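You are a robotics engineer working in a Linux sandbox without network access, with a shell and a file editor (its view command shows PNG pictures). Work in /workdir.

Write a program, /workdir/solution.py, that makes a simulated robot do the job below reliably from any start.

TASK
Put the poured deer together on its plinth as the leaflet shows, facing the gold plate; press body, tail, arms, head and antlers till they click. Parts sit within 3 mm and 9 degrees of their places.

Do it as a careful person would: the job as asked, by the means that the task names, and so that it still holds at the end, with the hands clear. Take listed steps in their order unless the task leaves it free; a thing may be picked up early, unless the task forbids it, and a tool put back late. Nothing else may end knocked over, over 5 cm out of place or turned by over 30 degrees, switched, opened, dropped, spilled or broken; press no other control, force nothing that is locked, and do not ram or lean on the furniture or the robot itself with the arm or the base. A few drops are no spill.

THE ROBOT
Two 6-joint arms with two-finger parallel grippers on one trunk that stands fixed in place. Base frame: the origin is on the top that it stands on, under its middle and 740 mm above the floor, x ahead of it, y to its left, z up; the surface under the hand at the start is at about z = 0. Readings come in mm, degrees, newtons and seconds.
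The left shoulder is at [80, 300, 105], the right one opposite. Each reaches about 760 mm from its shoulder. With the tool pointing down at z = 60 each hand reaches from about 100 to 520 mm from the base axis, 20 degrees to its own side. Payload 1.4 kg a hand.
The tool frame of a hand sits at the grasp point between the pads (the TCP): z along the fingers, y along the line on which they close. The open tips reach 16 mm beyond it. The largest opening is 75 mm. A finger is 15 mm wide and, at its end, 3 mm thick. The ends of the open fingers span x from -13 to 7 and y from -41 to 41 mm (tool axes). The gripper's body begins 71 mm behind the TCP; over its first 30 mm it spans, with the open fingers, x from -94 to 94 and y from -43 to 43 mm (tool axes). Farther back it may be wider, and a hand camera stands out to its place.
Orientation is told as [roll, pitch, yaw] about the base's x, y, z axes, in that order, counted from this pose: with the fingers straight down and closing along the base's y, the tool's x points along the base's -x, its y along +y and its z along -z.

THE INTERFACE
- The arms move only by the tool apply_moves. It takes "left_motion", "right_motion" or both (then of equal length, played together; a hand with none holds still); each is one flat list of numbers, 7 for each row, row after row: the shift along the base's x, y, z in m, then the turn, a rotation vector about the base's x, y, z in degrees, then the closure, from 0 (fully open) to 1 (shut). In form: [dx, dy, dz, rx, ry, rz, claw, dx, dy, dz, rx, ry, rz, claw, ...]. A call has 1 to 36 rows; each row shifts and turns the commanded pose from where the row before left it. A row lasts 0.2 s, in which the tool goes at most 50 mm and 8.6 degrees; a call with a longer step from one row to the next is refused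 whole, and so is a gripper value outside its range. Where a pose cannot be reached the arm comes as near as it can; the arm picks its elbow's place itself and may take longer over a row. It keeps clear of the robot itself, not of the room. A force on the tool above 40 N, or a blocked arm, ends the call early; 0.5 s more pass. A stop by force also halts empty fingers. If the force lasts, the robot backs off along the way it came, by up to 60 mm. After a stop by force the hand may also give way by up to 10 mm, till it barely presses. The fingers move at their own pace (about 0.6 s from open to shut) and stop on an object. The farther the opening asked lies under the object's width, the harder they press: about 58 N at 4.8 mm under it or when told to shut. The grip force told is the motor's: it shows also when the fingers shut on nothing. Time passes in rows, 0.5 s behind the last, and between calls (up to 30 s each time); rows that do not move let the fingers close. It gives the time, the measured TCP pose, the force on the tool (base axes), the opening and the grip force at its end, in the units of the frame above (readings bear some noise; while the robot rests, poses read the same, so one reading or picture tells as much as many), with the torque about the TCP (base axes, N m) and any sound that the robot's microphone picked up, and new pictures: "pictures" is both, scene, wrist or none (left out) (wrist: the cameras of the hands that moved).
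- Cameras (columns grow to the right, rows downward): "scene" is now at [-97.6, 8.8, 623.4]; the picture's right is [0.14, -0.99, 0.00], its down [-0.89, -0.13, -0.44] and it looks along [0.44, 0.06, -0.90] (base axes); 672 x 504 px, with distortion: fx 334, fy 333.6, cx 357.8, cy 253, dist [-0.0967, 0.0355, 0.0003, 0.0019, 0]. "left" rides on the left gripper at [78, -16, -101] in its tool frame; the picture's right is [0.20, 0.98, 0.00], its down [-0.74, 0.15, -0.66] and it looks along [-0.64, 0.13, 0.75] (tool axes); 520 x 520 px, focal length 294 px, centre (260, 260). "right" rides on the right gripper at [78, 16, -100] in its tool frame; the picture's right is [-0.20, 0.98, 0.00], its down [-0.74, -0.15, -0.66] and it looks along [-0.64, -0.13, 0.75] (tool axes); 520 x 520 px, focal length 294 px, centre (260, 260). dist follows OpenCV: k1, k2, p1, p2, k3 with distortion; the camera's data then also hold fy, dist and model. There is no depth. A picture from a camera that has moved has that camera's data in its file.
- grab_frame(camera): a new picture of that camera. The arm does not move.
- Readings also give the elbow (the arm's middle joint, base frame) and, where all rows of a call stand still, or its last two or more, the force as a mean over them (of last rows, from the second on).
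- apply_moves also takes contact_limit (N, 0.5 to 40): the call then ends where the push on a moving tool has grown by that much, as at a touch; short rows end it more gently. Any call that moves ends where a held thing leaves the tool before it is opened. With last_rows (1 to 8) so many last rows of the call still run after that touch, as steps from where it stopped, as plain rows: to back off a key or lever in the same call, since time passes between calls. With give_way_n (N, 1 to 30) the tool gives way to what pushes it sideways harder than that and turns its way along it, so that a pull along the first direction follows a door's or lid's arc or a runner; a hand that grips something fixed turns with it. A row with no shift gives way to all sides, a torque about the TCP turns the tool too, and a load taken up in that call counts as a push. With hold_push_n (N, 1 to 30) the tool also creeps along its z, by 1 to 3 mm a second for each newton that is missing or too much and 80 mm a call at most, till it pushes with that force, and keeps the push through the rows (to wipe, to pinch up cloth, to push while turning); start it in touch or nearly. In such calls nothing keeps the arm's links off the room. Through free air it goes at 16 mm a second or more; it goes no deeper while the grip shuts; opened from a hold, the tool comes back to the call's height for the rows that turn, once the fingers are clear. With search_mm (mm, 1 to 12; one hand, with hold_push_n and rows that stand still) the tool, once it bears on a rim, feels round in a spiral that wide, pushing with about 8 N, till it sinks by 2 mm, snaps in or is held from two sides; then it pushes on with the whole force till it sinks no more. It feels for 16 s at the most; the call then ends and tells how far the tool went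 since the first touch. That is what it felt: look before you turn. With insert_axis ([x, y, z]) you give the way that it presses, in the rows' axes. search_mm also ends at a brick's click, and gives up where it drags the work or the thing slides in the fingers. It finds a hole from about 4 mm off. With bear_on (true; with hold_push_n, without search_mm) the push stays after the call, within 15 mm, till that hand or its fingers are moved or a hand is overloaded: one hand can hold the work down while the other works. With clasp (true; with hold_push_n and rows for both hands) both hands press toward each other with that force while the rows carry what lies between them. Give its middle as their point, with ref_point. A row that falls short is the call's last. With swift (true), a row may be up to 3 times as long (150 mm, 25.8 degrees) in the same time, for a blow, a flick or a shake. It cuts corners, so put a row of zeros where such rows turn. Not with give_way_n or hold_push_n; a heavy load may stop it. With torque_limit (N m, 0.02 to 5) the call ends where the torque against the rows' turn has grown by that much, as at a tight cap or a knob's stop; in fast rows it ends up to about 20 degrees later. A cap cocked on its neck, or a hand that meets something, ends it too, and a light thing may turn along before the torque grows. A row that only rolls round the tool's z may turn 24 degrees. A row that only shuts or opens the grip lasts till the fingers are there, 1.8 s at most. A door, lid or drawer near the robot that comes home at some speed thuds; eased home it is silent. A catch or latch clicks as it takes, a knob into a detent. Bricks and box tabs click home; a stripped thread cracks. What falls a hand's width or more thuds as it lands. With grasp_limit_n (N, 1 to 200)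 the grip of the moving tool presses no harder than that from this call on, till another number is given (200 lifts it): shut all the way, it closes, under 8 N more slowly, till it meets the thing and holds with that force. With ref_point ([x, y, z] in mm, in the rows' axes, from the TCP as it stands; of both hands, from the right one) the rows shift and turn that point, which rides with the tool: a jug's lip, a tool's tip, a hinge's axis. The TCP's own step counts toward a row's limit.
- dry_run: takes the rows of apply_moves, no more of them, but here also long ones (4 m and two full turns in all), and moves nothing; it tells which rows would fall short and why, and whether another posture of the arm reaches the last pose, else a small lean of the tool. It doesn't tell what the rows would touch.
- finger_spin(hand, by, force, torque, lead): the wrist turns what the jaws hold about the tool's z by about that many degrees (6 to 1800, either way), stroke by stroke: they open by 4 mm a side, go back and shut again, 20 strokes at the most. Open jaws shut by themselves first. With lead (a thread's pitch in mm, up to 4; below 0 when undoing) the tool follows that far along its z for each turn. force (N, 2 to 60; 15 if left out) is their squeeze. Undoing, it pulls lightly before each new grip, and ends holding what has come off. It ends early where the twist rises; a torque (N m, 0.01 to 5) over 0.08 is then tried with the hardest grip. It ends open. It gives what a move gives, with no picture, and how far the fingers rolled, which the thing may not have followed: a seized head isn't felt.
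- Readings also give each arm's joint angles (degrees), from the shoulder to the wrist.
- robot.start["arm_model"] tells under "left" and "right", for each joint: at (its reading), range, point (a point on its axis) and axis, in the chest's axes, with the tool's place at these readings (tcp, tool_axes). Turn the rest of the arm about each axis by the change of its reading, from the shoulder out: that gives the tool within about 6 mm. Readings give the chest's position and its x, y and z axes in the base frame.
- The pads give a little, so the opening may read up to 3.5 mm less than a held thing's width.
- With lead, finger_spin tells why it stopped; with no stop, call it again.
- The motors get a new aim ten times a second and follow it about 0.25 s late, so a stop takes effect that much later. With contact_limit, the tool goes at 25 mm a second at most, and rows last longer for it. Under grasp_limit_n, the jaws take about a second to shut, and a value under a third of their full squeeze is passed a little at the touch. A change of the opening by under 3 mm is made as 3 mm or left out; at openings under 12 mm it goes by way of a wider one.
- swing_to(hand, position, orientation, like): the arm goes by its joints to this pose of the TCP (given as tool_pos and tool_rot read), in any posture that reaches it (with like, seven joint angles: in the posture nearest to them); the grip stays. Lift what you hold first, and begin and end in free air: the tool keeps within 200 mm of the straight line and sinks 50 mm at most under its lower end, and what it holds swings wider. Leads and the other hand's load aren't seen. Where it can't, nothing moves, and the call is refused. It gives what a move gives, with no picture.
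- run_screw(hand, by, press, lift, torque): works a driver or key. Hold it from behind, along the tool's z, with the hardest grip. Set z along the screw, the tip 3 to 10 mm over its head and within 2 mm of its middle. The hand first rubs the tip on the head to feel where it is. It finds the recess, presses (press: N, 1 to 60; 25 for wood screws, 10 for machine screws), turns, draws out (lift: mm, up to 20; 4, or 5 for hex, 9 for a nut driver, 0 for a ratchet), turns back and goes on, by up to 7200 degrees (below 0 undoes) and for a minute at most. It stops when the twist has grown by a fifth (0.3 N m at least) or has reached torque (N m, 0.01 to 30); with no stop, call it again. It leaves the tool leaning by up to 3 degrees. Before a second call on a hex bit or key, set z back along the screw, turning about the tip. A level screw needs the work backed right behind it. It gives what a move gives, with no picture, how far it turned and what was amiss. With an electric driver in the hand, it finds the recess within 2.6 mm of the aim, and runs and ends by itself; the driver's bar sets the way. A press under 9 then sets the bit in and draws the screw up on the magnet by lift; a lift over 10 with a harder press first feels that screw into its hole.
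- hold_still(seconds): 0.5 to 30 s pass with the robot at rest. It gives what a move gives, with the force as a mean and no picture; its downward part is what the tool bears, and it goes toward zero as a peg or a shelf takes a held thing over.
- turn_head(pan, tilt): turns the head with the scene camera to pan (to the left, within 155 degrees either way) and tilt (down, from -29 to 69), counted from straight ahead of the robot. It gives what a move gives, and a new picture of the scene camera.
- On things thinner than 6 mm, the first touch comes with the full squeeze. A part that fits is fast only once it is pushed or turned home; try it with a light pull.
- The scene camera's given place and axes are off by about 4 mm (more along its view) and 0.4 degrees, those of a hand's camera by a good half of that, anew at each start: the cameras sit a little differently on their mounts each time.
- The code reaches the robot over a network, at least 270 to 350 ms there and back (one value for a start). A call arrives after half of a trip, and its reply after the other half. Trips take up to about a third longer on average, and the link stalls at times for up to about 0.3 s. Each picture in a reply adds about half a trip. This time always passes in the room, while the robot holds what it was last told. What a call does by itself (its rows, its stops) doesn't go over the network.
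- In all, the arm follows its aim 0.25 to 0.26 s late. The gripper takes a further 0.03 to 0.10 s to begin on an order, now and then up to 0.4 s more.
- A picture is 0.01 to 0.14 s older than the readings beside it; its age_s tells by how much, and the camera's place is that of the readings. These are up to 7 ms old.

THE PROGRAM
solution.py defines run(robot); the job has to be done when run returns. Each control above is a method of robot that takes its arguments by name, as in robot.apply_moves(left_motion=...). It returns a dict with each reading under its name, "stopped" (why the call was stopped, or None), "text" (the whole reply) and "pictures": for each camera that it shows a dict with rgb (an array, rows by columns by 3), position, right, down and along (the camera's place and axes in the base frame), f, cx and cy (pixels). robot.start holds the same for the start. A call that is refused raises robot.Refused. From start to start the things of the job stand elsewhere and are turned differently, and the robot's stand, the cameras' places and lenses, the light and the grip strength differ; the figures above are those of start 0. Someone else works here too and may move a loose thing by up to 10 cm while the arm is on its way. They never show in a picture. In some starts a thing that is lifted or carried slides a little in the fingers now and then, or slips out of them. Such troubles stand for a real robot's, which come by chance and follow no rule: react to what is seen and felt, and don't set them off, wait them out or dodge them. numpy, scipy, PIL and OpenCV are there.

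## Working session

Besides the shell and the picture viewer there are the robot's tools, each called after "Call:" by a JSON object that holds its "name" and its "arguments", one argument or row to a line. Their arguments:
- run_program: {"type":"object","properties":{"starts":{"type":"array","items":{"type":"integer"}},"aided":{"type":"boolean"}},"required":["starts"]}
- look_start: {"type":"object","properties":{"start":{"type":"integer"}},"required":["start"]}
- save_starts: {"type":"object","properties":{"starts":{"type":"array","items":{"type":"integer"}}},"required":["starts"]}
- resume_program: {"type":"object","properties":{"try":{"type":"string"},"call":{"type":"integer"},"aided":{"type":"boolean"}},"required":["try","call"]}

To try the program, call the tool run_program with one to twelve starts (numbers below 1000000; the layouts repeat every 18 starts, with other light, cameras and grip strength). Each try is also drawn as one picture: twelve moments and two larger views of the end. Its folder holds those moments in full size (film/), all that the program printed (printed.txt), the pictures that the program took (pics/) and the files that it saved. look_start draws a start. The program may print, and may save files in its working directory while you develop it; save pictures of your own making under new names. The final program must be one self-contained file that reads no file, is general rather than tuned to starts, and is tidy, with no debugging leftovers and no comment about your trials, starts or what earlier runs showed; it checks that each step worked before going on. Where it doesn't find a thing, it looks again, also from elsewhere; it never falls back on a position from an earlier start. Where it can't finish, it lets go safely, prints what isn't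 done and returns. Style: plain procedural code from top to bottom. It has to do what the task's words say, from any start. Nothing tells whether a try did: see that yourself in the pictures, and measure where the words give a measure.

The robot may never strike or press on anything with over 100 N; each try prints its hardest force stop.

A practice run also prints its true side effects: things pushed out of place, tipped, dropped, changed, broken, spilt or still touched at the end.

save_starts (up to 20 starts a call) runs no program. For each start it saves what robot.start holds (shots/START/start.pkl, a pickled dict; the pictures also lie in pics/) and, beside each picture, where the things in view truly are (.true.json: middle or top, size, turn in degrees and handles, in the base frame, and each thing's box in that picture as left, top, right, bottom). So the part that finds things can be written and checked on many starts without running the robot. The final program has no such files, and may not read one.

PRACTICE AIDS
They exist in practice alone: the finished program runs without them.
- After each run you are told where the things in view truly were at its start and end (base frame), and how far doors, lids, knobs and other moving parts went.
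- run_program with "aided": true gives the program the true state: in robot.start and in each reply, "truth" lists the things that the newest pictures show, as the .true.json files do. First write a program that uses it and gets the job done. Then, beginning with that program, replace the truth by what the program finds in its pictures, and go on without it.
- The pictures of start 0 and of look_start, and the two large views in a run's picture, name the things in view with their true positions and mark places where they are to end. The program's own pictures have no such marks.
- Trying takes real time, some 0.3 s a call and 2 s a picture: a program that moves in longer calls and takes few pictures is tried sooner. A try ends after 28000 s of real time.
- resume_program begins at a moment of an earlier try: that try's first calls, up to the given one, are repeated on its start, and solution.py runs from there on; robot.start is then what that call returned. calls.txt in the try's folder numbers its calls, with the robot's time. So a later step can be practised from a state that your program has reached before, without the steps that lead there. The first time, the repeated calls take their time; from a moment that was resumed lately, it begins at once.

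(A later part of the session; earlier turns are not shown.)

View /workdir/view/a.png

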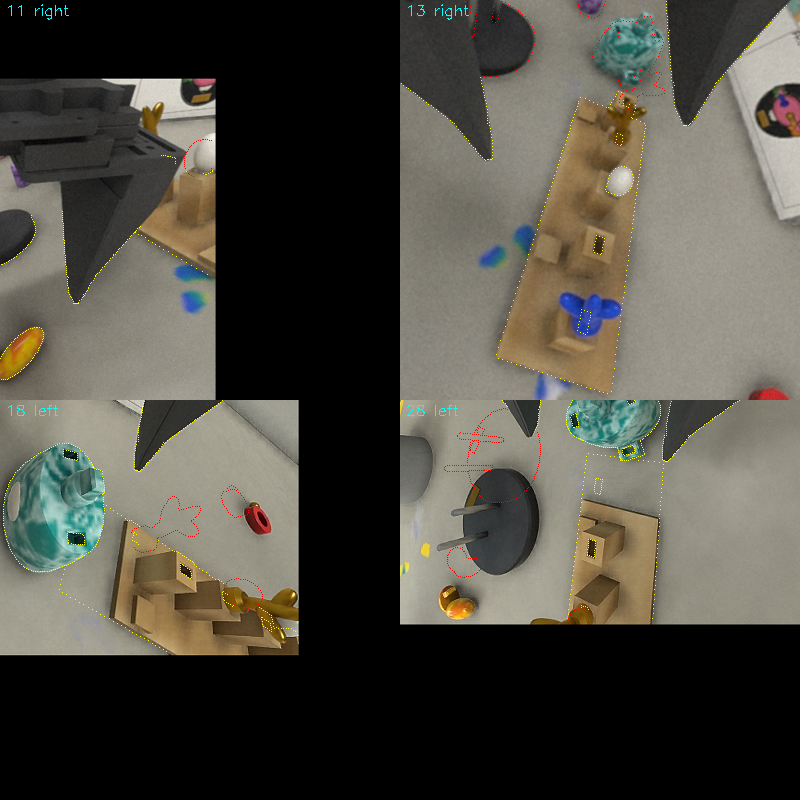

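```bash
cd /workdir && wc -l src/*.py dev/*.py && cat src/10_geometry.py src/15_kinematics.py src/20_shapes.py
```

```text
   117 src/10_geometry.py
   105 src/15_kinematics.py
   165 src/20_shapes.py
   195 src/30_vision.py
   235 src/40_belief.py
   120 src/50_room.py
   149 src/52_finding.py
    70 src/55_grasps.py
   240 src/60_plans.py
   177 src/70_moves.py
   235 src/75_looking.py
   220 src/80_handling.py
   149 src/90_job.py
    56 dev/ba.py
     4 dev/base.py
    25 dev/carve.py
    24 dev/carve2.py
    24 dev/col.py
    13 dev/crop.py
    68 dev/debug.py
    25 dev/e1.py
    17 dev/e10.py
    17 dev/e11.py
    24 dev/e2.py
    23 dev/e3.py
    21 dev/e4.py
    25 dev/e5.py
    25 dev/e5b.py
    18 dev/e6.py
     7 dev/e7.py
    18 dev/e8.py
    30 dev/e9.py
     4 dev/ed.py
    14 dev/err1.py
    33 dev/err2.py
    60 dev/fing.py
    17 dev/fit1.py
    29 dev/fit2.py
     5 dev/full.py
     7 dev/hist.py
    19 dev/k1.py
    37 dev/lib0.py
    23 dev/logs.py
    19 dev/mkr.py
    18 dev/mont.py
    29 dev/mv0.py
    21 dev/r1.py
    11 dev/r2.py
    40 dev/shapes.py
     9 dev/show.py
    29 dev/stats.py
    19 dev/t1.py
    18 dev/t10.py
     5 dev/t11.py
    12 dev/t12.py
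    32 dev/t13.py
    10 dev/t14.py
    16 dev/t15.py
    19 dev/t2.py
    13 dev/t3.py
     5 dev/t4.py
    44 dev/t5.py
    13 dev/t6.py
     8 dev/t7.py
     9 dev/t8.py
     9 dev/t9.py
    14 dev/tfind.py
    13 dev/tile.py
    50 dev/util.py
    22 dev/why.py
  3396 total
from functools import cache
from itertools import product

import cv2
import numpy as np
from scipy.ndimage import map_coordinates
from scipy.sparse.csgraph import dijkstra
from scipy.spatial import ConvexHull
from scipy.spatial.transform import Rotation

# ---------------------------------------------------------------- geometry
# Lengths are in mm and angles in degrees. A pose is a 4 x 4 matrix.

UP = np.array([0.0, 0.0, 1.0])


def unit(v):
    return np.asarray(v, float) / np.linalg.norm(v)


def turn(vector):
    """The rotation matrix of a rotation vector."""
    return cv2.Rodrigues(np.radians(np.asarray(vector, float)))[0]


def turn_vector(R):
    return Rotation.from_matrix(R[:3, :3]).as_rotvec(degrees=True)


def frame(at=(0, 0, 0), R=np.eye(3)):
    T = np.eye(4)
    T[:3, :3], T[:3, 3] = R, at
    return T


def standing(x, y, z=0.0, yaw=0.0):
    return frame((x, y, z), turn((0, 0, yaw)))


def inverse(T):
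    return frame(-T[:3, :3].T @ T[:3, 3], T[:3, :3].T)


def apply(T, points):
    return np.asarray(points, float) @ T[:3, :3].T + T[:3, 3]


def nudged(T, step):
    """T shifted by step[:3] and turned about its own origin by step[3:], in the outer axes."""
    T = T.copy()
    T[..., :3, 3] += step[:3]
    T[..., :3, :3] = turn(step[3:6]) @ T[..., :3, :3]
    return T


def raised(T, height):
    return frame((0, 0, height)) @ T


def backed(T, length):
    return T @ frame((0, 0, -length))


def difference(A, B):
    """The step that nudges B onto A."""
    return np.r_[A[:3, 3] - B[:3, 3], turn_vector(A[:3, :3] @ B[:3, :3].T)]


def heading(v):
    return np.degrees(np.arctan2(v[1], v[0]))


def wrapped(angle):
    return (angle + 180) % 360 - 180


def angle_between(a, b):
    return np.degrees(np.arccos(np.clip(unit(a) @ unit(b), -1, 1)))


# ---------------------------------------------------------------- convex solids


def ring(z, a, b=None, at=(0, 0), n=48):
    t = np.arange(n) * 2 * np.pi / n
    return np.c_[at[0] + a * np.cos(t), at[1] + (b or a) * np.sin(t), np.full(n, z)]


def loft(*rings, at=(0, 0), n=48):
    """A solid through level ellipses, each given as (z, half width[, half depth])."""
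    return np.vstack([ring(*r, at=at, n=n) for r in rings])


def egg(centre, radii, lean=(0, 0, 0), lowest=-88):
    t = np.radians(np.linspace(lowest, 88, 17))
    ball = loft(*zip(np.sin(t), np.cos(t)), n=24)
    return (ball * radii) @ turn(lean).T + centre


def oblong(z, a, b, at=(0, 0)):
    return np.array([(at[0] + i * a, at[1] + j * b, z) for i, j in ((1, 1), (-1, 1), (-1, -1), (1, -1))])


def block(*levels, at=(0, 0)):
    """A solid through level rectangles, each given as (z, half width, half depth)."""
    return np.vstack([oblong(*level, at=at) for level in levels])


def make_shape(solids, marks=()):
    """solids: (colour, corners) of convex pieces; marks: (colour, outline) of spots that face upward."""
    pieces, first = [], 0
    for is_solid, group in ((True, solids), (False, marks)):
        for colour, corners in group:
            planes = np.unique(ConvexHull(corners).equations.round(4), axis=0) if is_solid else None
            pieces.append({"colour": colour, "index": np.arange(first, first + len(corners)), "planes": planes})
            first += len(corners)
    return {"pieces": pieces, "corners": np.vstack([c for _, c in (*solids, *marks)])}
# ---------------------------------------------------------------- the robot's arms

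HANDS = ("left", "right")
SIDE = {"left": 1, "right": -1}
FINGERS_DOWN = np.diag([-1.0, 1.0, -1.0])
SHOULDER_OUT, UPPER_ARM, FOREARM, FOREARM_BEND, WRIST_LINK = 20.1, 264.0, 252.0, 13.73, 73.6
WRIST_IN_TOOL = np.array([-44.0, 0.0, -166.5])
JOINT_LOW = np.array([-100.0, -70, 26, -88, 22, -118])
JOINT_HIGH = np.array([125.0, 100, 163, 88, 158, 118])
JOINT_SPRINGS = np.radians([80, 80, 80, 10, 10, 10])  # N m for each degree that a joint lags behind its command
MOST_LAG = 15.5


def other(hand):
    return "right" if hand == "left" else "left"


def arm_base(hand):
    return np.array([60.0, 300.0 * SIDE[hand], 105.0])


def about(axis, degrees):
    """Rotation matrices about x, y or z (0, 1, 2), for one angle or an array of them."""
    c, s = np.cos(np.radians(degrees)), np.sin(np.radians(degrees))
    R = np.zeros(np.shape(degrees) + (3, 3))
    i, j = (axis + 1) % 3, (axis + 2) % 3
    R[..., axis, axis], R[..., i, i], R[..., j, j], R[..., j, i], R[..., i, j] = 1, c, c, s, -s
    return R


def tool_axes(azimuth, tilt):
    """Fingers tilted from straight down toward the azimuth, with the camera on the side away from it."""
    return about(2, azimuth) @ about(1, -tilt) @ FINGERS_DOWN


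def arm_points(hand, q):
    """Shoulder, elbow, end of the forearm and wrist, and the tool's pose, at the joint angles q[..., 6]."""
    q1, q2, q3, q4, q5, q6 = np.moveaxis(q, -1, 0)
    plane = about(2, -SIDE[hand] * q1)
    link = plane @ about(1, q2 + q3 + q4 - 180)
    shoulder = arm_base(hand) + SHOULDER_OUT * plane[..., 0]
    elbow = shoulder + UPPER_ARM * (plane @ about(1, q2))[..., 2]
    forearm_end = elbow + FOREARM * (plane @ about(1, q2 + q3 - FOREARM_BEND))[..., 2]
    wrist = forearm_end - WRIST_LINK * link[..., 2]
    T = np.zeros(np.shape(q1) + (4, 4))
    T[..., :3, :3] = link @ about(0, SIDE[hand] * (q5 - 90)) @ about(2, SIDE[hand] * q6) @ FINGERS_DOWN
    T[..., :3, 3] = wrist - T[..., :3, :3] @ WRIST_IN_TOOL
    T[..., 3, 3] = 1
    return np.stack([shoulder, elbow, forearm_end, wrist], -2), T


def tool_at(hand, q):
    return arm_points(hand, q)[1]


def joints_for(hand, T):
    """The joint angles for the tool poses T[..., 4, 4]; poses out of reach get an elbow angle out of range."""
    wrist = T[..., :3, 3] + T[..., :3, :3] @ WRIST_IN_TOOL - arm_base(hand)
    swing = np.degrees(np.arctan2(wrist[..., 1], wrist[..., 0]))
    M = about(2, -swing) @ T[..., :3, :3] @ FINGERS_DOWN
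    pitch = np.arctan2(M[..., 0, 2], M[..., 2, 2])
    sideways = -np.degrees(np.arcsin(np.clip(M[..., 1, 2], -1, 1)))
    roll = np.degrees(np.arctan2(M[..., 1, 0], M[..., 1, 1]))
    out = np.hypot(wrist[..., 0], wrist[..., 1]) - SHOULDER_OUT + WRIST_LINK * np.sin(pitch)
    high = wrist[..., 2] + WRIST_LINK * np.cos(pitch)
    cosine = (out ** 2 + high ** 2 - UPPER_ARM ** 2 - FOREARM ** 2) / (2 * UPPER_ARM * FOREARM)
    bend = np.arccos(np.clip(cosine, -1, 1))
    q2 = np.degrees(np.arctan2(out, high) - np.arctan2(FOREARM * np.sin(bend), UPPER_ARM + FOREARM * np.cos(bend)))
    q3 = np.degrees(bend) + FOREARM_BEND - 100 * np.maximum(cosine - 1, 0)
    side = SIDE[hand]
    return np.stack([-side * swing, q2, q3, np.degrees(pitch) + 180 - q2 - q3, 90 + side * sideways, side * roll], -1)


def joint_room(q):
    """How far the joints are from their stops, from a straight elbow, and from folding the hand onto the upper arm."""
    points, T = arm_points("left", q)
    upper, camera = points[..., 1, :] - points[..., 0, :], T[..., :3, :] @ (83, -17, -109, 1) - points[..., 0, :]
    along = np.clip((camera * upper).sum(-1, keepdims=True) / UPPER_ARM ** 2, 0, 1)
    fold = q[..., 2] + q[..., 3] + 0.7 * np.maximum(q[..., 2] - 145, 0) + 0.25 * np.maximum(np.abs(q[..., 4] - 90) - 35, 0)
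    folded = np.minimum(204 - fold, (np.linalg.norm(camera - along * upper, axis=-1) - 63) / 2)
    return np.minimum(np.minimum(q - JOINT_LOW, JOINT_HIGH - q).min(-1), folded)


def gravity_load(hand, q):
    """Roughly the torques (N m) that the arm's own weight puts on joints 2 to 5."""
    (shoulder, elbow, forearm_end, wrist), T = arm_points(hand, q)
    masses = ((1.4, (shoulder + elbow) / 2), (1.0, (elbow + forearm_end) / 2), (0.8, wrist), (0.7, wrist + 90 * T[:3, 2]))
    across = about(2, -SIDE[hand] * q[0])[:, 1]
    axes = (across, across, across, SIDE[hand] * np.cross(across, unit(forearm_end - wrist)))
    return np.array([sum(0.0098 * m * np.cross(UP, at - joint) @ axes[i] for m, at in masses[i:])
                     for i, joint in enumerate((shoulder, elbow, forearm_end, wrist))])


def push_torques(hand, q, point):
    """The joints' torques (N m) for each newton with which the tool presses straight down at a point of its frame."""
    rows = np.stack([tool_at(hand, q + step)[..., 2, :] for step in np.vstack([np.zeros(6), 0.01 * np.eye(6)])])
    heights = (rows[..., :3] * point).sum(-1) + rows[..., 3]
    return np.moveaxis(heights[0] - heights[1:], 0, -1) / np.radians(0.01) / 1000


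def hardest_push(hand, q, point):
    """The force (N) at which a joint lags too far behind its command, or that command meets its stop."""
    lag = push_torques(hand, q, point) / JOINT_SPRINGS
    allowed = np.minimum(np.where(lag > 0, JOINT_HIGH - q, q - JOINT_LOW), MOST_LAG)
    return (allowed / (np.abs(lag) + 1e-6)).min(-1)
# ---------------------------------------------------------------- the deer kit
# In each part's frame z is up, the deer's front is toward -y, and the face it sits on is at z = 0.

PEG = block((0, 2.5, 5), (-7, 2.5, 5), (-9, 1.5, 4))
BOTH = (-1, 1)
POSTS, POST_HEIGHT = (-84, -42, 0, 42, 84), 44


def plinth_shape():
    pins = [("steel", loft((13.6, 3), (63, 3), (64.8, 1.4), at=(17 * s, 0), n=16)) for s in BOTH]
    return make_shape([("black", loft((0, 53), (11.5, 53), (13.6, 50.9), n=96)), *pins],
                      [("brass", oblong(14.1, 16, 5.4, (0, -40.6)))])


def leg_shape():
    return make_shape([("purple", loft((0, 13.9), (2.1, 15.5), (21.2, 14.8), (36, 13.05)))], [("hole", ring(36, 3.3, n=16))])


def body_shape():
    trunk = loft((0, 30.8, 21.6), (7.1, 35.25, 24.7), (16.2, 36, 25.3), (33.4, 34.7, 24.3), (49, 32, 22.3))
    key = block((60.5, 6.1, 3.85), (71, 6.1, 3.85), (73, 4.4, 2.15))
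    return make_shape(
        [("teal", trunk), ("teal", loft((49, 9.1), (60.5, 9.1), n=24)), ("teal", key),
         ("teal", block((4.7, 8.9, 6), (15.85, 8.9, 6), at=(0, 30))), (None, egg((0, -24.6, 22), (10.5, 1.4, 8)))],
        [("hole", oblong(49, 2.65, 5.2, (24 * s, 0))) for s in BOTH] + [("hole", oblong(15.85, 5.1, 2.7, (0, 30)))])


def head_shape():
    skull = loft((0, 18.2, 11.2), (4.8, 26.2, 18.4), (13.1, 31.3, 21.9), (27.35, 31.95, 22.3), (40.6, 28.2, 19.7), (46, 23.1, 16))
    ears = [("pink", egg((36.8 * s, 2, 34.5), (10.9, 4.5, 5.5), (0, -27 * s, 0))) for s in BOTH]
    eyes = [("hole", egg((13.2 * s, -20, 29.7), (2.3, 1.3, 3.1))) for s in BOTH]
    face = [("white", egg((0, -20.75, 15.7), (12, 9.3, 8.7))), ("hole", egg((0, -29.5, 18.9), (3.8, 1.7, 2.9)))]
    return make_shape([("pink", skull), *ears, *eyes, *face], [("hole", oblong(46, 2.65, 5.15, (13 * s, 0))) for s in BOTH])


def collar_shape():
    return make_shape([("red", loft((0, 15.8), (12, 15.8))), ("brass", egg((0, -19.6, 6.2), (5.2,) * 3))])


def tail_shape():
    return make_shape([("white", egg((0, 3.8, 10.5), (9.1, 8.1, 11.5))), ("white", PEG @ turn((0, 0, 90)).T)])


def arm_shape(colour):
    shoulder = egg((6.3, 0, 0), (13.1, 9.85, 11), lowest=0)
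    limb = egg((20.6, 0, -12.5), (8.8, 9.4, 22.3), (0, -14.8, 0))
    return make_shape([(colour, solid) for solid in (shoulder, limb, PEG)])


def antler_shape(colour):
    tines = [egg((x, 0, z), (4.1, 4.1, length), (0, lean, 0))
             for x, z, length, lean in ((5.2, 25.3, 19.4, 14.1), (12.7, 23.3, 10.7, 61.4), (1.1, 33.9, 8.3, -34.5))]
    return make_shape([(colour, solid) for solid in (loft((0, 7), (8, 7), (11, 4.35), n=24), *tines, PEG)])


def rack_shape():
    posts = [("wood", block((6, 9, 9), (POST_HEIGHT, 9, 9), at=(x, 0))) for x in POSTS]
    return make_shape([("wood", block((0, 105, 35), (6, 105, 35))), *posts],
                      [("hole", oblong(POST_HEIGHT, 5.2, 2.7, (x, 0))) for x in POSTS])


def leaflet_shape():
    board = np.array([(210 * s, y, z) for s in BOTH for y, z in ((-96, 0), (55, 265), (62, 260), (-86, 0))], float)
    return make_shape([(None, board)])


SHAPES = {
    "plinth": plinth_shape(), "rack": rack_shape(), "leaflet": leaflet_shape(),
    "first leg": leg_shape(), "second leg": leg_shape(), "body": body_shape(), "tail": tail_shape(),
    "orange arm": arm_shape("orange"), "green arm": arm_shape("green"), "collar": collar_shape(), "head": head_shape(),
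    "gold antler": antler_shape("gold"), "blue antler": antler_shape("blue"),
}

# The leaflet's steps in their order: each part, what takes it, and its place on that.
PLACES = {
    "first leg": ("plinth", standing(-17, 0, 13.6)),
    "second leg": ("plinth", standing(17, 0, 13.6)),
    "body": ("plinth", standing(0, 0, 50.7)),
    "tail": ("body", standing(0, 30, 15.85)),
    "orange arm": ("body", standing(24, 0, 49)),
    "green arm": ("body", standing(-24, 0, 49, 180)),
    "collar": ("body", standing(0, 0, 49)),
    "head": ("body", standing(0, 0, 61)),
    "gold antler": ("head", standing(13, 0, 46)),
    "blue antler": ("head", standing(-13, 0, 46, 180)),
}

# How far above its place each kind of part first meets what takes it, and where the catch stops those that click.
MOUTH = {"leg": 51.2, "body": 14.1, "tail": 9, "arm": 9, "collar": 24, "head": 12, "antler": 9}
PEGGED = ("tail", "arm", "antler")
CLICKING = (*PEGGED, "body", "head")
CATCH = 2.5

# The ways in which each kind of thing can rest on the table, told by its direction that then points up.
RESTS = {
    "leg": [UP, (1, 0, 0.05), -UP],
    "body": [UP, (0, 1, 0), (0, -1, 0.35), (1, 0, 0), (-1, 0, 0)],
    "tail": [(0, 1, 0.1), (0, -1, 0.4), (1, 0, 0.3), (-1, 0, 0.3)],
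    "arm": [(-0.13, 1, -0.08), (-0.13, -1, -0.08)],
    "collar": [UP],
    "head": [UP, (0, -1, 0), -UP, (0, 1, -0.5), (0, 1, 0.7)],
    "antler": [(0, 1, 0.1), (0, -1, 0.1)],
}


def kind_of(name):
    return name.split()[-1]


def colour_of(name):
    return SHAPES[name]["pieces"][0]["colour"]


def middle_of(name, pose):
    corners = apply(pose, SHAPES[name]["corners"])
    return (corners.min(0) + corners.max(0)) / 2


def rest_pose(name, up):
    """A thing resting on the table over the origin, with its direction up pointing upward."""
    T = frame(R=Rotation.align_vectors([UP], [unit(up)])[0].as_matrix())
    return frame((*-middle_of(name, T)[:2], -apply(T, SHAPES[name]["corners"])[:, 2].min())) @ T


def post_poses(name):
    """The poses in which a part with a peg can stand in the rack."""
    return [standing(x, 0, POST_HEIGHT, yaw) for x in POSTS for yaw in ((0, 180) if name == "tail" else (90, -90))]


# ---------------------------------------------------------------- the gripper

# Cuts across a finger, in the tool's frame: z, front x, back x, and inner and outer y counted from the pad.
FINGER_CUTS = np.array([
    (16.2, 2.0, -2.0, 0, 1.7), (15.2, 4.65, -4.4, 0, 2.75), (6.7, 5.2, -12.65, 0, 4.3), (-9.3, 4.95, -26.9, 0.55, 7.05),
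    (-24.3, 5.8, -40.6, 1.65, 12.2), (-37.3, 5.45, -53.1, 2.45, 18.1), (-49.3, 7.4, -82.6, 3.15, 22), (-64, 8, -94, 3.15, 25)])


def finger_shape(side):
    cuts = [[(x, side * y, z) for x in (front, back) for y in (inner, outer)] for z, front, back, inner, outer in FINGER_CUTS]
    return make_shape([("black", np.array(a + b)) for a, b in zip(cuts, cuts[1:])])


def finger_balls():
    balls = []
    for z in (14.8, 11, 6.5, 1.5, -4, -10, -17, -25, -34, -45, -56):
        front, back, inner, outer = (np.interp(-z, -FINGER_CUTS[:, 0], column) for column in FINGER_CUTS.T[1:])
        radius = (outer - inner) / 2
        for x in np.linspace(front - radius, back + radius, min(6, int((front - back) / 4.5) + 1)):
            balls.append((x, inner + radius, z, radius))
    return np.array(balls)


FINGERS = {side: finger_shape(side) for side in BOTH}
PALM = make_shape([(None, block((-54, 52, 46), (-100, 52, 46), at=(-44, 0)))])
FINGER_BALLS = finger_balls()
WRIST = make_shape([(None, block((-58, 54, 48), (-86, 54, 48), at=(-44, 0))), (None, loft((-86, 48), (-215, 48), at=(-44, 0), n=12)),
                    (None, block((-88, 55, 36), (-135, 55, 36), at=(50, 0)))])


def hand_balls(hand, width):
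    """Balls (x, y, z, radius) that fill the gripper and its camera, in the tool's frame."""
    fingers = [(FINGER_BALLS + (0, width / 2, 0, 0)) * (1, side, 1, 1) for side in BOTH]
    palm = [(x, y, -70, 16) for x in (-82, -56, -30, -5) for y in (-33, -11, 11, 33)]
    camera = [(x, -SIDE[hand] * (x + 44) / 7.6, x / 5 - 126, radius) for x, radius in ((12, 9), (32, 9), (52, 9), (83, 18))]
    return np.vstack([*fingers, palm, camera, [(-44, 0, z, 42) for z in (-105, -135, -166)]])
```

```bash
cd /workdir && cat src/30_vision.py src/40_belief.py
```

```text
# ---------------------------------------------------------------- pictures

# Hue, its tolerance, and the saturations at which a pixel begins to count and counts fully.
TINTS = {
    "red": (-2, 14, 0.30, 0.55),
    "orange": (35, 17, 0.30, 0.60),
    "gold": (41, 14, 0.42, 0.65),
    "brass": (44, 20, 0.16, 0.34),
    "wood": (34, 11, 0.14, 0.28),
    "green": (118, 36, 0.07, 0.20),
    "teal": (184, 26, 0.06, 0.17),
    "blue": (230, 16, 0.25, 0.50),
    "purple": (269, 24, 0.08, 0.22),
    "pink": (-28, 24, 0.05, 0.15),
}


def make_view(picture):
    """A camera's picture, balanced so that the table comes out neutral and about 1 bright."""
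    rgb = picture["rgb"].astype(np.float32) + 4
    some = rgb[::4, ::4].reshape(-1, 3)
    plain = some[(some.max(1) < 1.45 * some.min(1)) & (some.mean(1) > 90) & (some.max(1) < 250)]
    if len(plain) < 50:
        plain = some
    level = plain.mean(1, keepdims=True)
    rgb /= (np.median(plain / level, axis=0) * np.median(level)).astype(np.float32)
    broad = cv2.medianBlur(np.clip(rgb[::8, ::8].mean(2) * 128, 0, 255).astype(np.uint8), 15)
    broad = cv2.GaussianBlur(np.maximum(broad / np.float32(128), 1), (0, 0), 3)
    rgb /= cv2.resize(broad, rgb.shape[1::-1])[..., None]
    axes = np.array([picture["right"], picture["down"], picture["along"]], float).T
    return {
        "rgb": rgb,
        "pose": frame(picture["position"], Rotation.from_matrix(axes).as_matrix()),
        "focal": np.array([picture["f"], picture.get("fy", picture["f"])]),
        "centre": np.array([picture["cx"], picture["cy"]]) - 0.5,
        "dist": picture.get("dist"),
    }


def project(view, points):
    """Pixels of points that are given in the camera's frame."""
    p = points[..., :2] / np.maximum(points[..., 2:], 1.0)
    if view["dist"] is not None:
        k1, k2, p1, p2, k3 = view["dist"]
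        x, y = np.moveaxis(np.clip(p, -1.6, 1.6), -1, 0)
        r2 = x * x + y * y
        k = 1 + r2 * (k1 + r2 * (k2 + r2 * k3))
        p = np.stack([x * k + 2 * p1 * x * y + p2 * (r2 + 2 * x * x), y * k + p1 * (r2 + 2 * y * y) + 2 * p2 * x * y], -1)
    return p * view["focal"] + view["centre"]


def pixel_ray(view, pixel):
    (fx, fy), (cx, cy) = view["focal"], view["centre"]
    K = np.array([[fx, 0, cx], [0, fy, cy], [0, 0, 1]])
    x, y = cv2.undistortPoints(np.array([[pixel]], float), K, view["dist"])[0, 0]
    return view["pose"][:3, :3] @ unit((x, y, 1))


def pixel_at_height(view, pixel, z):
    eye, ray = view["pose"][:3, 3], pixel_ray(view, pixel)
    return eye + ray * (z - eye[2]) / min(ray[2], -1e-3)


def likeness(rgb, colour):
    """How much each pixel has the colour, from 0 to 1."""
    r, g, b = np.moveaxis(rgb, -1, 0)
    top = np.maximum(np.maximum(r, g), b)
    x, y = r - (g + b) / 2, (g - b) * 0.866
    saturation = np.hypot(x, y) / (top + 0.05)
    if colour in ("black", "hole"):
        return np.clip((0.85 - top) / 0.3, 0, 1) * (1 if colour == "hole" else np.clip(4 - 10 * saturation, 0, 1))
    if colour == "white":
        return np.clip((top - 0.6) / 0.8, 0, 1) * np.clip(2.2 - 10 * saturation, 0, 1)
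    hue, tolerance, faint, full = TINTS[colour]
    off = np.abs(wrapped(np.degrees(np.arctan2(y, x)) - hue))
    return np.clip((saturation - faint) / (full - faint), 0, 1) * np.clip(3 - 2 * off / tolerance, 0, 1)


def sample(image, pixels):
    pixels = pixels.astype(np.float32)
    return cv2.remap(image, pixels[..., 0], pixels[..., 1], cv2.INTER_CUBIC, borderMode=cv2.BORDER_REPLICATE)


# ---------------------------------------------------------------- outlines of known shapes


def ray_span(planes, eye, points):
    """Where the rays from eye (0) through points (1) enter and leave a convex solid."""
    height = planes[:, :3] @ eye + planes[:, 3]
    slope = (points - eye) @ planes[:, :3].T
    t = -height / np.where(np.abs(slope) < 1e-9, 1e-9, slope)
    return np.where(slope < 0, t, 0).max(1), np.where(slope >= 0, t, 1e9).min(1)


def outlines(view, things, spacing=2.5):
    """The visible outline points of things, each given as (shape, pose in the camera's frame)."""
    size = np.array(view["rgb"].shape[1::-1])
    rows, covers = [], []
    for number, (shape, T) in enumerate(things):
        in_camera = apply(T, shape["corners"])
        pixels = project(view, in_camera)
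        for piece in shape["pieces"]:
            index = piece["index"]
            low, high = pixels[index].min(0), pixels[index].max(0)
            if in_camera[index, 2].min() < 10 or (high < 0).any() or (low > size).any():
                continue
            if piece["planes"] is not None:
                covers.append((number, piece, inverse(T), low - 4, high + 4))
            elif T[:3, 2] @ unit(in_camera[index[0]]) > -0.2:
                continue
            if piece["colour"] is None:
                continue
            a = index[cv2.convexHull(pixels[index].astype(np.float32), returnPoints=False)[:, 0]]
            b = np.roll(a, -1)
            side = pixels[b] - pixels[a]
            length = np.linalg.norm(side, axis=1) + 1e-9
            end = np.cumsum(length)
            along = np.arange(spacing / 2, end[-1], max(spacing, end[-1] / 160))
            k = np.searchsorted(end, along)
            share = 1 - (end[k] - along) / length[k]
            point = in_camera[a[k]] + (in_camera[b[k]] - in_camera[a[k]]) * share[:, None]
            normal = side[k, ::-1] * (1, -1) / length[k, None]
            rows.append((np.full(len(k), number), np.full(len(k), id(piece)), np.full(len(k), piece["colour"], "U8"),
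                         a[k], b[k], share, point, normal))
    if not rows:
        return None
    names = ("thing", "piece", "colour", "a", "b", "share", "point", "normal")
    line = {name: np.concatenate(column) for name, column in zip(names, zip(*rows))}
    pixel = line["pixel"] = project(view, line["point"])
    keep = ((pixel > 3) & (pixel < size - 4)).all(1)
    outward = np.c_[line["normal"], np.zeros(len(pixel))] * line["point"][:, 2:] / view["focal"][0]
    for number, piece, back, low, high in covers:
        near = np.flatnonzero(keep & ((pixel > low) & (pixel < high)).all(1) & (line["piece"] != id(piece)))
        if not len(near):
            continue
        for offset in (-1.5, 2.0):
            enter, leave = ray_span(piece["planes"], back[:3, 3], apply(back, line["point"][near] + offset * outward[near]))
            in_front = enter < np.where(line["colour"][near] == "hole", 0.96, 0.99)
            keep[near[(enter < leave) & (in_front | (offset > 0) & (line["colour"][near] == piece["colour"]))]] = False
    return {name: column[keep] for name, column in line.items()} if keep.any() else None


def edge_scores(view, line, reach):
    """How well each spot along each outline point's normal does as that edge."""
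    steps = np.arange(-reach - 3, reach + 3.01, 0.5)
    rgb = sample(view["rgb"], line["pixel"][:, None] + line["normal"][:, None] * steps[None, :, None])
    change = rgb[:, 7:-5] - rgb[:, 5:-7]
    grey = change.mean(2)
    strength = np.sqrt(grey ** 2 + 1.5 * ((change - grey[..., None]) ** 2).sum(2))
    fitness = np.full(strength.shape, 0.6)
    for colour in set(line["colour"]) - {"steel"}:
        rows = line["colour"] == colour
        like = likeness(rgb[rows], colour)
        inside, outside = (like[:, 1:-11] + like[:, 3:-9]) / 2, (like[:, 9:-3] + like[:, 11:-1]) / 2
        fitness[rows] = np.clip(inside - outside, 0, 1)
        if colour == "white":
            grey_inside = likeness(rgb[rows] / (rgb[rows].max(2, keepdims=True) + 0.05) * 1.5, colour)
            fitness[rows] = np.maximum(fitness[rows], 0.6 * grey_inside[:, 2:-10])
        if colour == "hole":
            strength[rows] = np.maximum(grey[rows], 0)
            fitness[rows] = inside * (1 - outside / 2)
    return steps[6:-6], strength, fitness


def find_edges(view, line, reach):
    """For each outline point: how far along its normal the edge lies, and how sure that is."""
    steps, strength, fitness = edge_scores(view, line, reach)
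    peak = np.zeros(strength.shape, bool)
    peak[:, 1:-1] = (strength[:, 1:-1] >= strength[:, :-2]) & (strength[:, 1:-1] > strength[:, 2:])
    score = peak * np.sqrt(np.minimum(strength, 0.5)) * fitness * np.minimum(strength / 0.08, 1)
    best = np.clip((score * np.exp(-0.7 * (steps / reach) ** 2)).argmax(1), 1, len(steps) - 2)
    rows = np.arange(len(best))
    before, at, after = (strength[rows, best + i] for i in (-1, 0, 1))
    fine = np.clip((after - before) / (2 * np.maximum(2 * at - before - after, 1e-6)), -0.5, 0.5)
    return steps[best] + 0.5 * fine, np.clip(score[rows, best] / 0.25, 0, 1)


def best_shift(view, line, radius):
    """The shift in pixels that lays the outline best on its colours, and how well it fits there (0 to 1)."""
    margin = radius + 6
    low = np.floor(line["pixel"].min(0)).astype(int) - 4
    size = np.ceil(line["pixel"].max(0)).astype(int) + 5 - low
    padded = cv2.copyMakeBorder(view["rgb"], *[margin] * 4, cv2.BORDER_CONSTANT, value=(1, 1, 1))
    (x, y), (width, height) = low + margin - radius, size + 2 * radius
    window = padded[y:y + height, x:x + width]
    score = np.zeros((2 * radius + 1,) * 2, np.float32)
    for colour in set(line["colour"]) - {"steel"}:
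        rows = line["colour"] == colour
        stencil = np.zeros(size[::-1], np.float32)
        for offset in (-2.5, -1.2, 1.2, 2.5):
            x, y = np.round(line["pixel"][rows] + offset * line["normal"][rows] - low).astype(int).T
            np.add.at(stencil, (y, x), -0.5 * np.sign(offset))
        score += cv2.matchTemplate(likeness(window, colour).astype(np.float32), stencil, cv2.TM_CCORR)
    _, best, _, at = cv2.minMaxLoc(score)
    return np.array(at) - radius, best / max((line["colour"] != "steel").sum(), 1)
# ---------------------------------------------------------------- what the robot believes
# One Kalman filter holds the errors of both arms and the poses of all things. Each thing's
# pose is kept relative to what carries it: the table, the plinth, the rack or a hand.

BASE, ZEROS, SAG, MOUNT, WOBBLE = slice(0, 6), slice(6, 12), slice(12, 16), slice(16, 22), slice(22, 28)
ARM_DOUBT = np.r_[6, 6, 4, 0.8, 0.8, 0.8, 1, 1, 1, 2.5, 2.5, 2, 0.03, 0.06, 0.3, 0.5,
                  2.2, 2.2, 2.2, 0.3, 0.3, 0.3, 0.6, 0.6, 0.5, 0.12, 0.12, 0.12]
USUAL_SAG = (0.045, 0.05, 0.5, 0.9)

things = {}
hands = {}
belief = {}


def start_belief(reply):
    things.clear()
    slots = np.arange(2 * len(ARM_DOUBT) + 6 * len(SHAPES))
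    belief["mean"], belief["cov"] = np.zeros(len(slots)), np.eye(len(slots))
    for number, hand in enumerate(HANDS):
        slot = slots[number * len(ARM_DOUBT):][:len(ARM_DOUBT)]
        read = read_pose(reply, hand)
        mount = inverse(read) @ make_view(reply["pictures"][hand])["pose"]
        hands[hand] = {"slot": slot, "read": read, "looked": read, "mount": mount,
                       "width": reply[hand + "_grip_width"], "closure": 0.0}
        belief["mean"][slot[SAG]] = USUAL_SAG
        belief["cov"][slot, slot] = ARM_DOUBT ** 2
    belief["slots"] = dict(zip(SHAPES, slots[2 * len(ARM_DOUBT):].reshape(-1, 6)))
    belief["clicks"] = 0


def read_pose(reply, hand):
    R = Rotation.from_euler("xyz", reply[hand + "_tool_rot"], degrees=True).as_matrix()
    return frame(reply[hand + "_tool_pos"], R @ FINGERS_DOWN)


def bent_joints(hand, q, error):
    return error[ZEROS] + np.r_[0, error[SAG] * gravity_load(hand, q), 0]


def base_error(hand, error):
    return nudged(frame(arm_base(hand)), error[BASE]) @ frame(-arm_base(hand))


def true_tool(hand, x):
    """Where the tool is, given where it is read and the arm's errors."""
    error = x[hands[hand]["slot"]]
    q = joints_for(hand, hands[hand]["read"])
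    return nudged(base_error(hand, error) @ tool_at(hand, q + bent_joints(hand, q, error)), error[WOBBLE])


def arm_error(hand):
    return belief["mean"][hands[hand]["slot"]]


def joints_at(hand, T):
    """The true joint angles at which the tool truly is at T[..., 4, 4]."""
    return joints_for(hand, inverse(base_error(hand, arm_error(hand))) @ nudged(T, -arm_error(hand)[WOBBLE]))


def reading_at(hand, q):
    """The pose that is read when the joints truly are at q."""
    return tool_at(hand, q - bent_joints(hand, q - bent_joints(hand, q, arm_error(hand)), arm_error(hand)))


def pose_of(name, x=None):
    """The pose of a thing, of a hand's tool, or of a hand's camera, which is named (hand, "camera")."""
    x = belief["mean"] if x is None else x
    if name is None:
        return np.eye(4)
    if name in HANDS:
        return true_tool(name, x)
    if isinstance(name, tuple):
        hand = hands[name[0]]
        return true_tool(name[0], x) @ nudged(hand["mount"], x[hand["slot"]][MOUNT])
    return pose_of(things[name]["on"], x) @ nudged(things[name]["pose"], x[belief["slots"][name]])


def poses_without(*names):
    return {name: pose_of(name) for name in things if name not in names}


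def bottom_of(name):
    """The thing that carries the named one and is carried by no other thing."""
    return bottom_of(things[name]["on"]) if things[name]["on"] in things else name


def slots_of(name):
    if name is None:
        return np.zeros(0, int)
    if name in HANDS or isinstance(name, tuple):
        return hands[name if name in HANDS else name[0]]["slot"]
    return np.r_[belief["slots"][name], slots_of(things[name]["on"])]


def pose_slopes(name):
    """How the pose changes with each entry of the belief: shift and turn about the base frame's origin."""
    if name in things:
        slopes = pose_slopes(things[name]["on"])
        varied = belief["slots"][name]
    else:
        slopes = np.zeros((6, len(belief["mean"])))
        varied = slots_of(name)
    back = inverse(pose_of(name))
    for i in varied:
        x = belief["mean"].copy()
        x[i] += 0.01
        D = pose_of(name, x) @ back
        slopes[:, i] = np.r_[D[:3, 3], D[2, 1], D[0, 2], D[1, 0]] / 0.01
    return slopes


def place_thing(name, on, pose, doubt):
    """Forget what was known of a thing and put it at pose on its carrier."""
    things[name] = {**things.get(name, {}), "on": on, "pose": pose}
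    slot = belief["slots"][name]
    belief["mean"][slot] = belief["cov"][slot] = belief["cov"][:, slot] = 0
    belief["cov"][slot, slot] = np.square(doubt)


def add_doubt(name, doubt):
    slot = belief["slots"][name]
    belief["cov"][slot, slot] += np.square(doubt)


def fade_wobble(hand):
    """What the model of the arm leaves unexplained changes as the arm moves on."""
    step = difference(hands[hand]["read"], hands[hand]["looked"])
    kept = 0.97 * np.exp(-np.linalg.norm(step * (1, 1, 1, 3, 3, 3)) / 150)
    slot = hands[hand]["slot"][WOBBLE]
    belief["mean"][slot] *= kept
    belief["cov"][slot] *= kept
    belief["cov"][:, slot] *= kept
    belief["cov"][slot, slot] += (1 - kept ** 2) * ARM_DOUBT[WOBBLE] ** 2
    hands[hand]["looked"] = hands[hand]["read"]


def fingers_of(hand):
    """Shape, carrier and pose on it of a hand's fingers."""
    return [(FINGERS[side], hand, frame((0, side * hands[hand]["width"] / 2, 0))) for side in BOTH] + [(PALM, hand, np.eye(4))]


def seen_outlines(hand, view, names):
    """The outlines, in a hand's picture, of the named things and of the fingers, with everything else hiding them."""
    back = inverse(pose_of((hand, "camera")))
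    items = [(SHAPES[name], name, np.eye(4)) for name in things] + fingers_of(hand) + fingers_of(other(hand))
    poses = {name: back @ pose_of(name) for name in (*things, *HANDS)}
    line = outlines(view, [(shape, poses[name] @ T) for shape, name, T in items])
    if line is None:
        return {}
    owner = np.array([name for _, name, _ in items])[line["thing"]]
    owner[(owner == hand) & (apply(inverse(poses[hand]), line["point"])[:, 2] < -40)] = ""
    return {name: {key: column[owner == name] for key, column in line.items()}
            for name in names if (owner == name).sum() >= 12}


def pixel_slopes(hand, view, points, directions, slopes):
    """How the pixels of points (camera frame) move along directions; slopes is the thing's less the camera's."""
    camera = pose_of((hand, "camera"))
    pull = np.c_[directions, -(directions * points[:, :2]).sum(1) / points[:, 2]] * view["focal"][0] / points[:, 2:]
    pull = pull @ camera[:3, :3].T
    return np.c_[pull, np.cross(apply(camera, points), pull)] @ slopes


def absorb(prior, rows, misses):
    """Set the belief to the prior, corrected by measurements that are scaled to unit noise."""
    mean, cov = prior
    A, b = np.vstack(rows), np.concatenate(misses)
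    root = np.linalg.cholesky(cov + 1e-9 * np.eye(len(mean)))
    B = A @ root
    gain = root @ np.linalg.inv(np.eye(len(mean)) + B.T @ B)
    belief["mean"] = mean + gain @ (B.T @ (b + A @ (belief["mean"] - mean)))
    belief["cov"] = gain @ root.T


def match_roughly(hand, view, name, slopes, widen):
    """Where a thing's place in the picture is in doubt, find it by its colours and pull the belief there."""
    line = seen_outlines(hand, view, [name]).get(name)
    if line is None:
        return None
    A = pixel_slopes(hand, view, np.tile(line["point"].mean(0), (2, 1)), np.eye(2), slopes)
    spread = np.sqrt(np.linalg.eigvalsh(A @ belief["cov"] @ A.T).max())
    if spread < 1.5 and not widen:
        return None
    shift, fit = best_shift(view, line, int(min(3 * spread + 4 + widen, 90)))
    if fit < 0.25:
        return None
    absorb((belief["mean"], belief["cov"]), [A / 2], [shift / 2])
    return fit


def match_edges(views, names, slopes, prior, reaches):
    """Fit the belief to the edges in the pictures; tells for each thing the share of its outline that was met."""
    for reach in reaches:
        rows, misses, met = [], [], {}
        for hand, view in views.items():
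            for name, line in seen_outlines(hand, view, names).items():
                offset, sure = find_edges(view, line, reach)
                weight = np.sqrt(sure / (1 + (offset / max(0.6, reach / 3)) ** 2))
                A = pixel_slopes(hand, view, line["point"], line["normal"], slopes[name] - slopes[hand, "camera"])
                A, b = A * weight[:, None], offset * weight
                # Blur makes a whole outline look a little fat or lean, which must not count as depth.
                damping = (1 - 1 / np.sqrt(1 + 0.3 ** 2 * weight @ weight)) / max(weight @ weight, 1e-9)
                rows.append(A - damping * np.outer(weight, weight @ A))
                misses.append(b - damping * weight * (weight @ b))
                met.setdefault(name, []).append((sure > 0.3) & (np.abs(offset) < 1.2))
        if not rows:
            return {}
        absorb(prior, rows, misses)
    return {name: (np.concatenate(hits).mean(), len(np.concatenate(hits))) for name, hits in met.items()}


def take_in(views, names, widen=0):
    """Update the belief from hand pictures. Gives the named things whose outlines were found."""
    for hand in views:
        fade_wobble(hand)
    prior = belief["mean"].copy(), belief["cov"].copy()
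    names = list(names)
    slopes = {name: pose_slopes(name) for name in (*names, *[(hand, "camera") for hand in views])}
    while names:
        for hand, view in views.items():
            lines = seen_outlines(hand, view, names)
            for name in sorted(lines, key=lambda name: -len(lines[name]["pixel"])):
                match_roughly(hand, view, name, slopes[name] - slopes[hand, "camera"], widen)
        met = match_edges(views, names, slopes, prior, (7, 5, 4, 3, 2, 2))
        missed = [name for name in met if met[name][0] < 0.45]
        if not missed:
            break
        names.remove(min(missed, key=lambda name: met[name][0]))
        belief["mean"], belief["cov"] = prior[0].copy(), prior[1].copy()
        met = {}
    for name in things:
        slot = belief["slots"][name]
        things[name]["pose"] = nudged(things[name]["pose"], belief["mean"][slot])
        belief["mean"][slot] = 0
    return met
```

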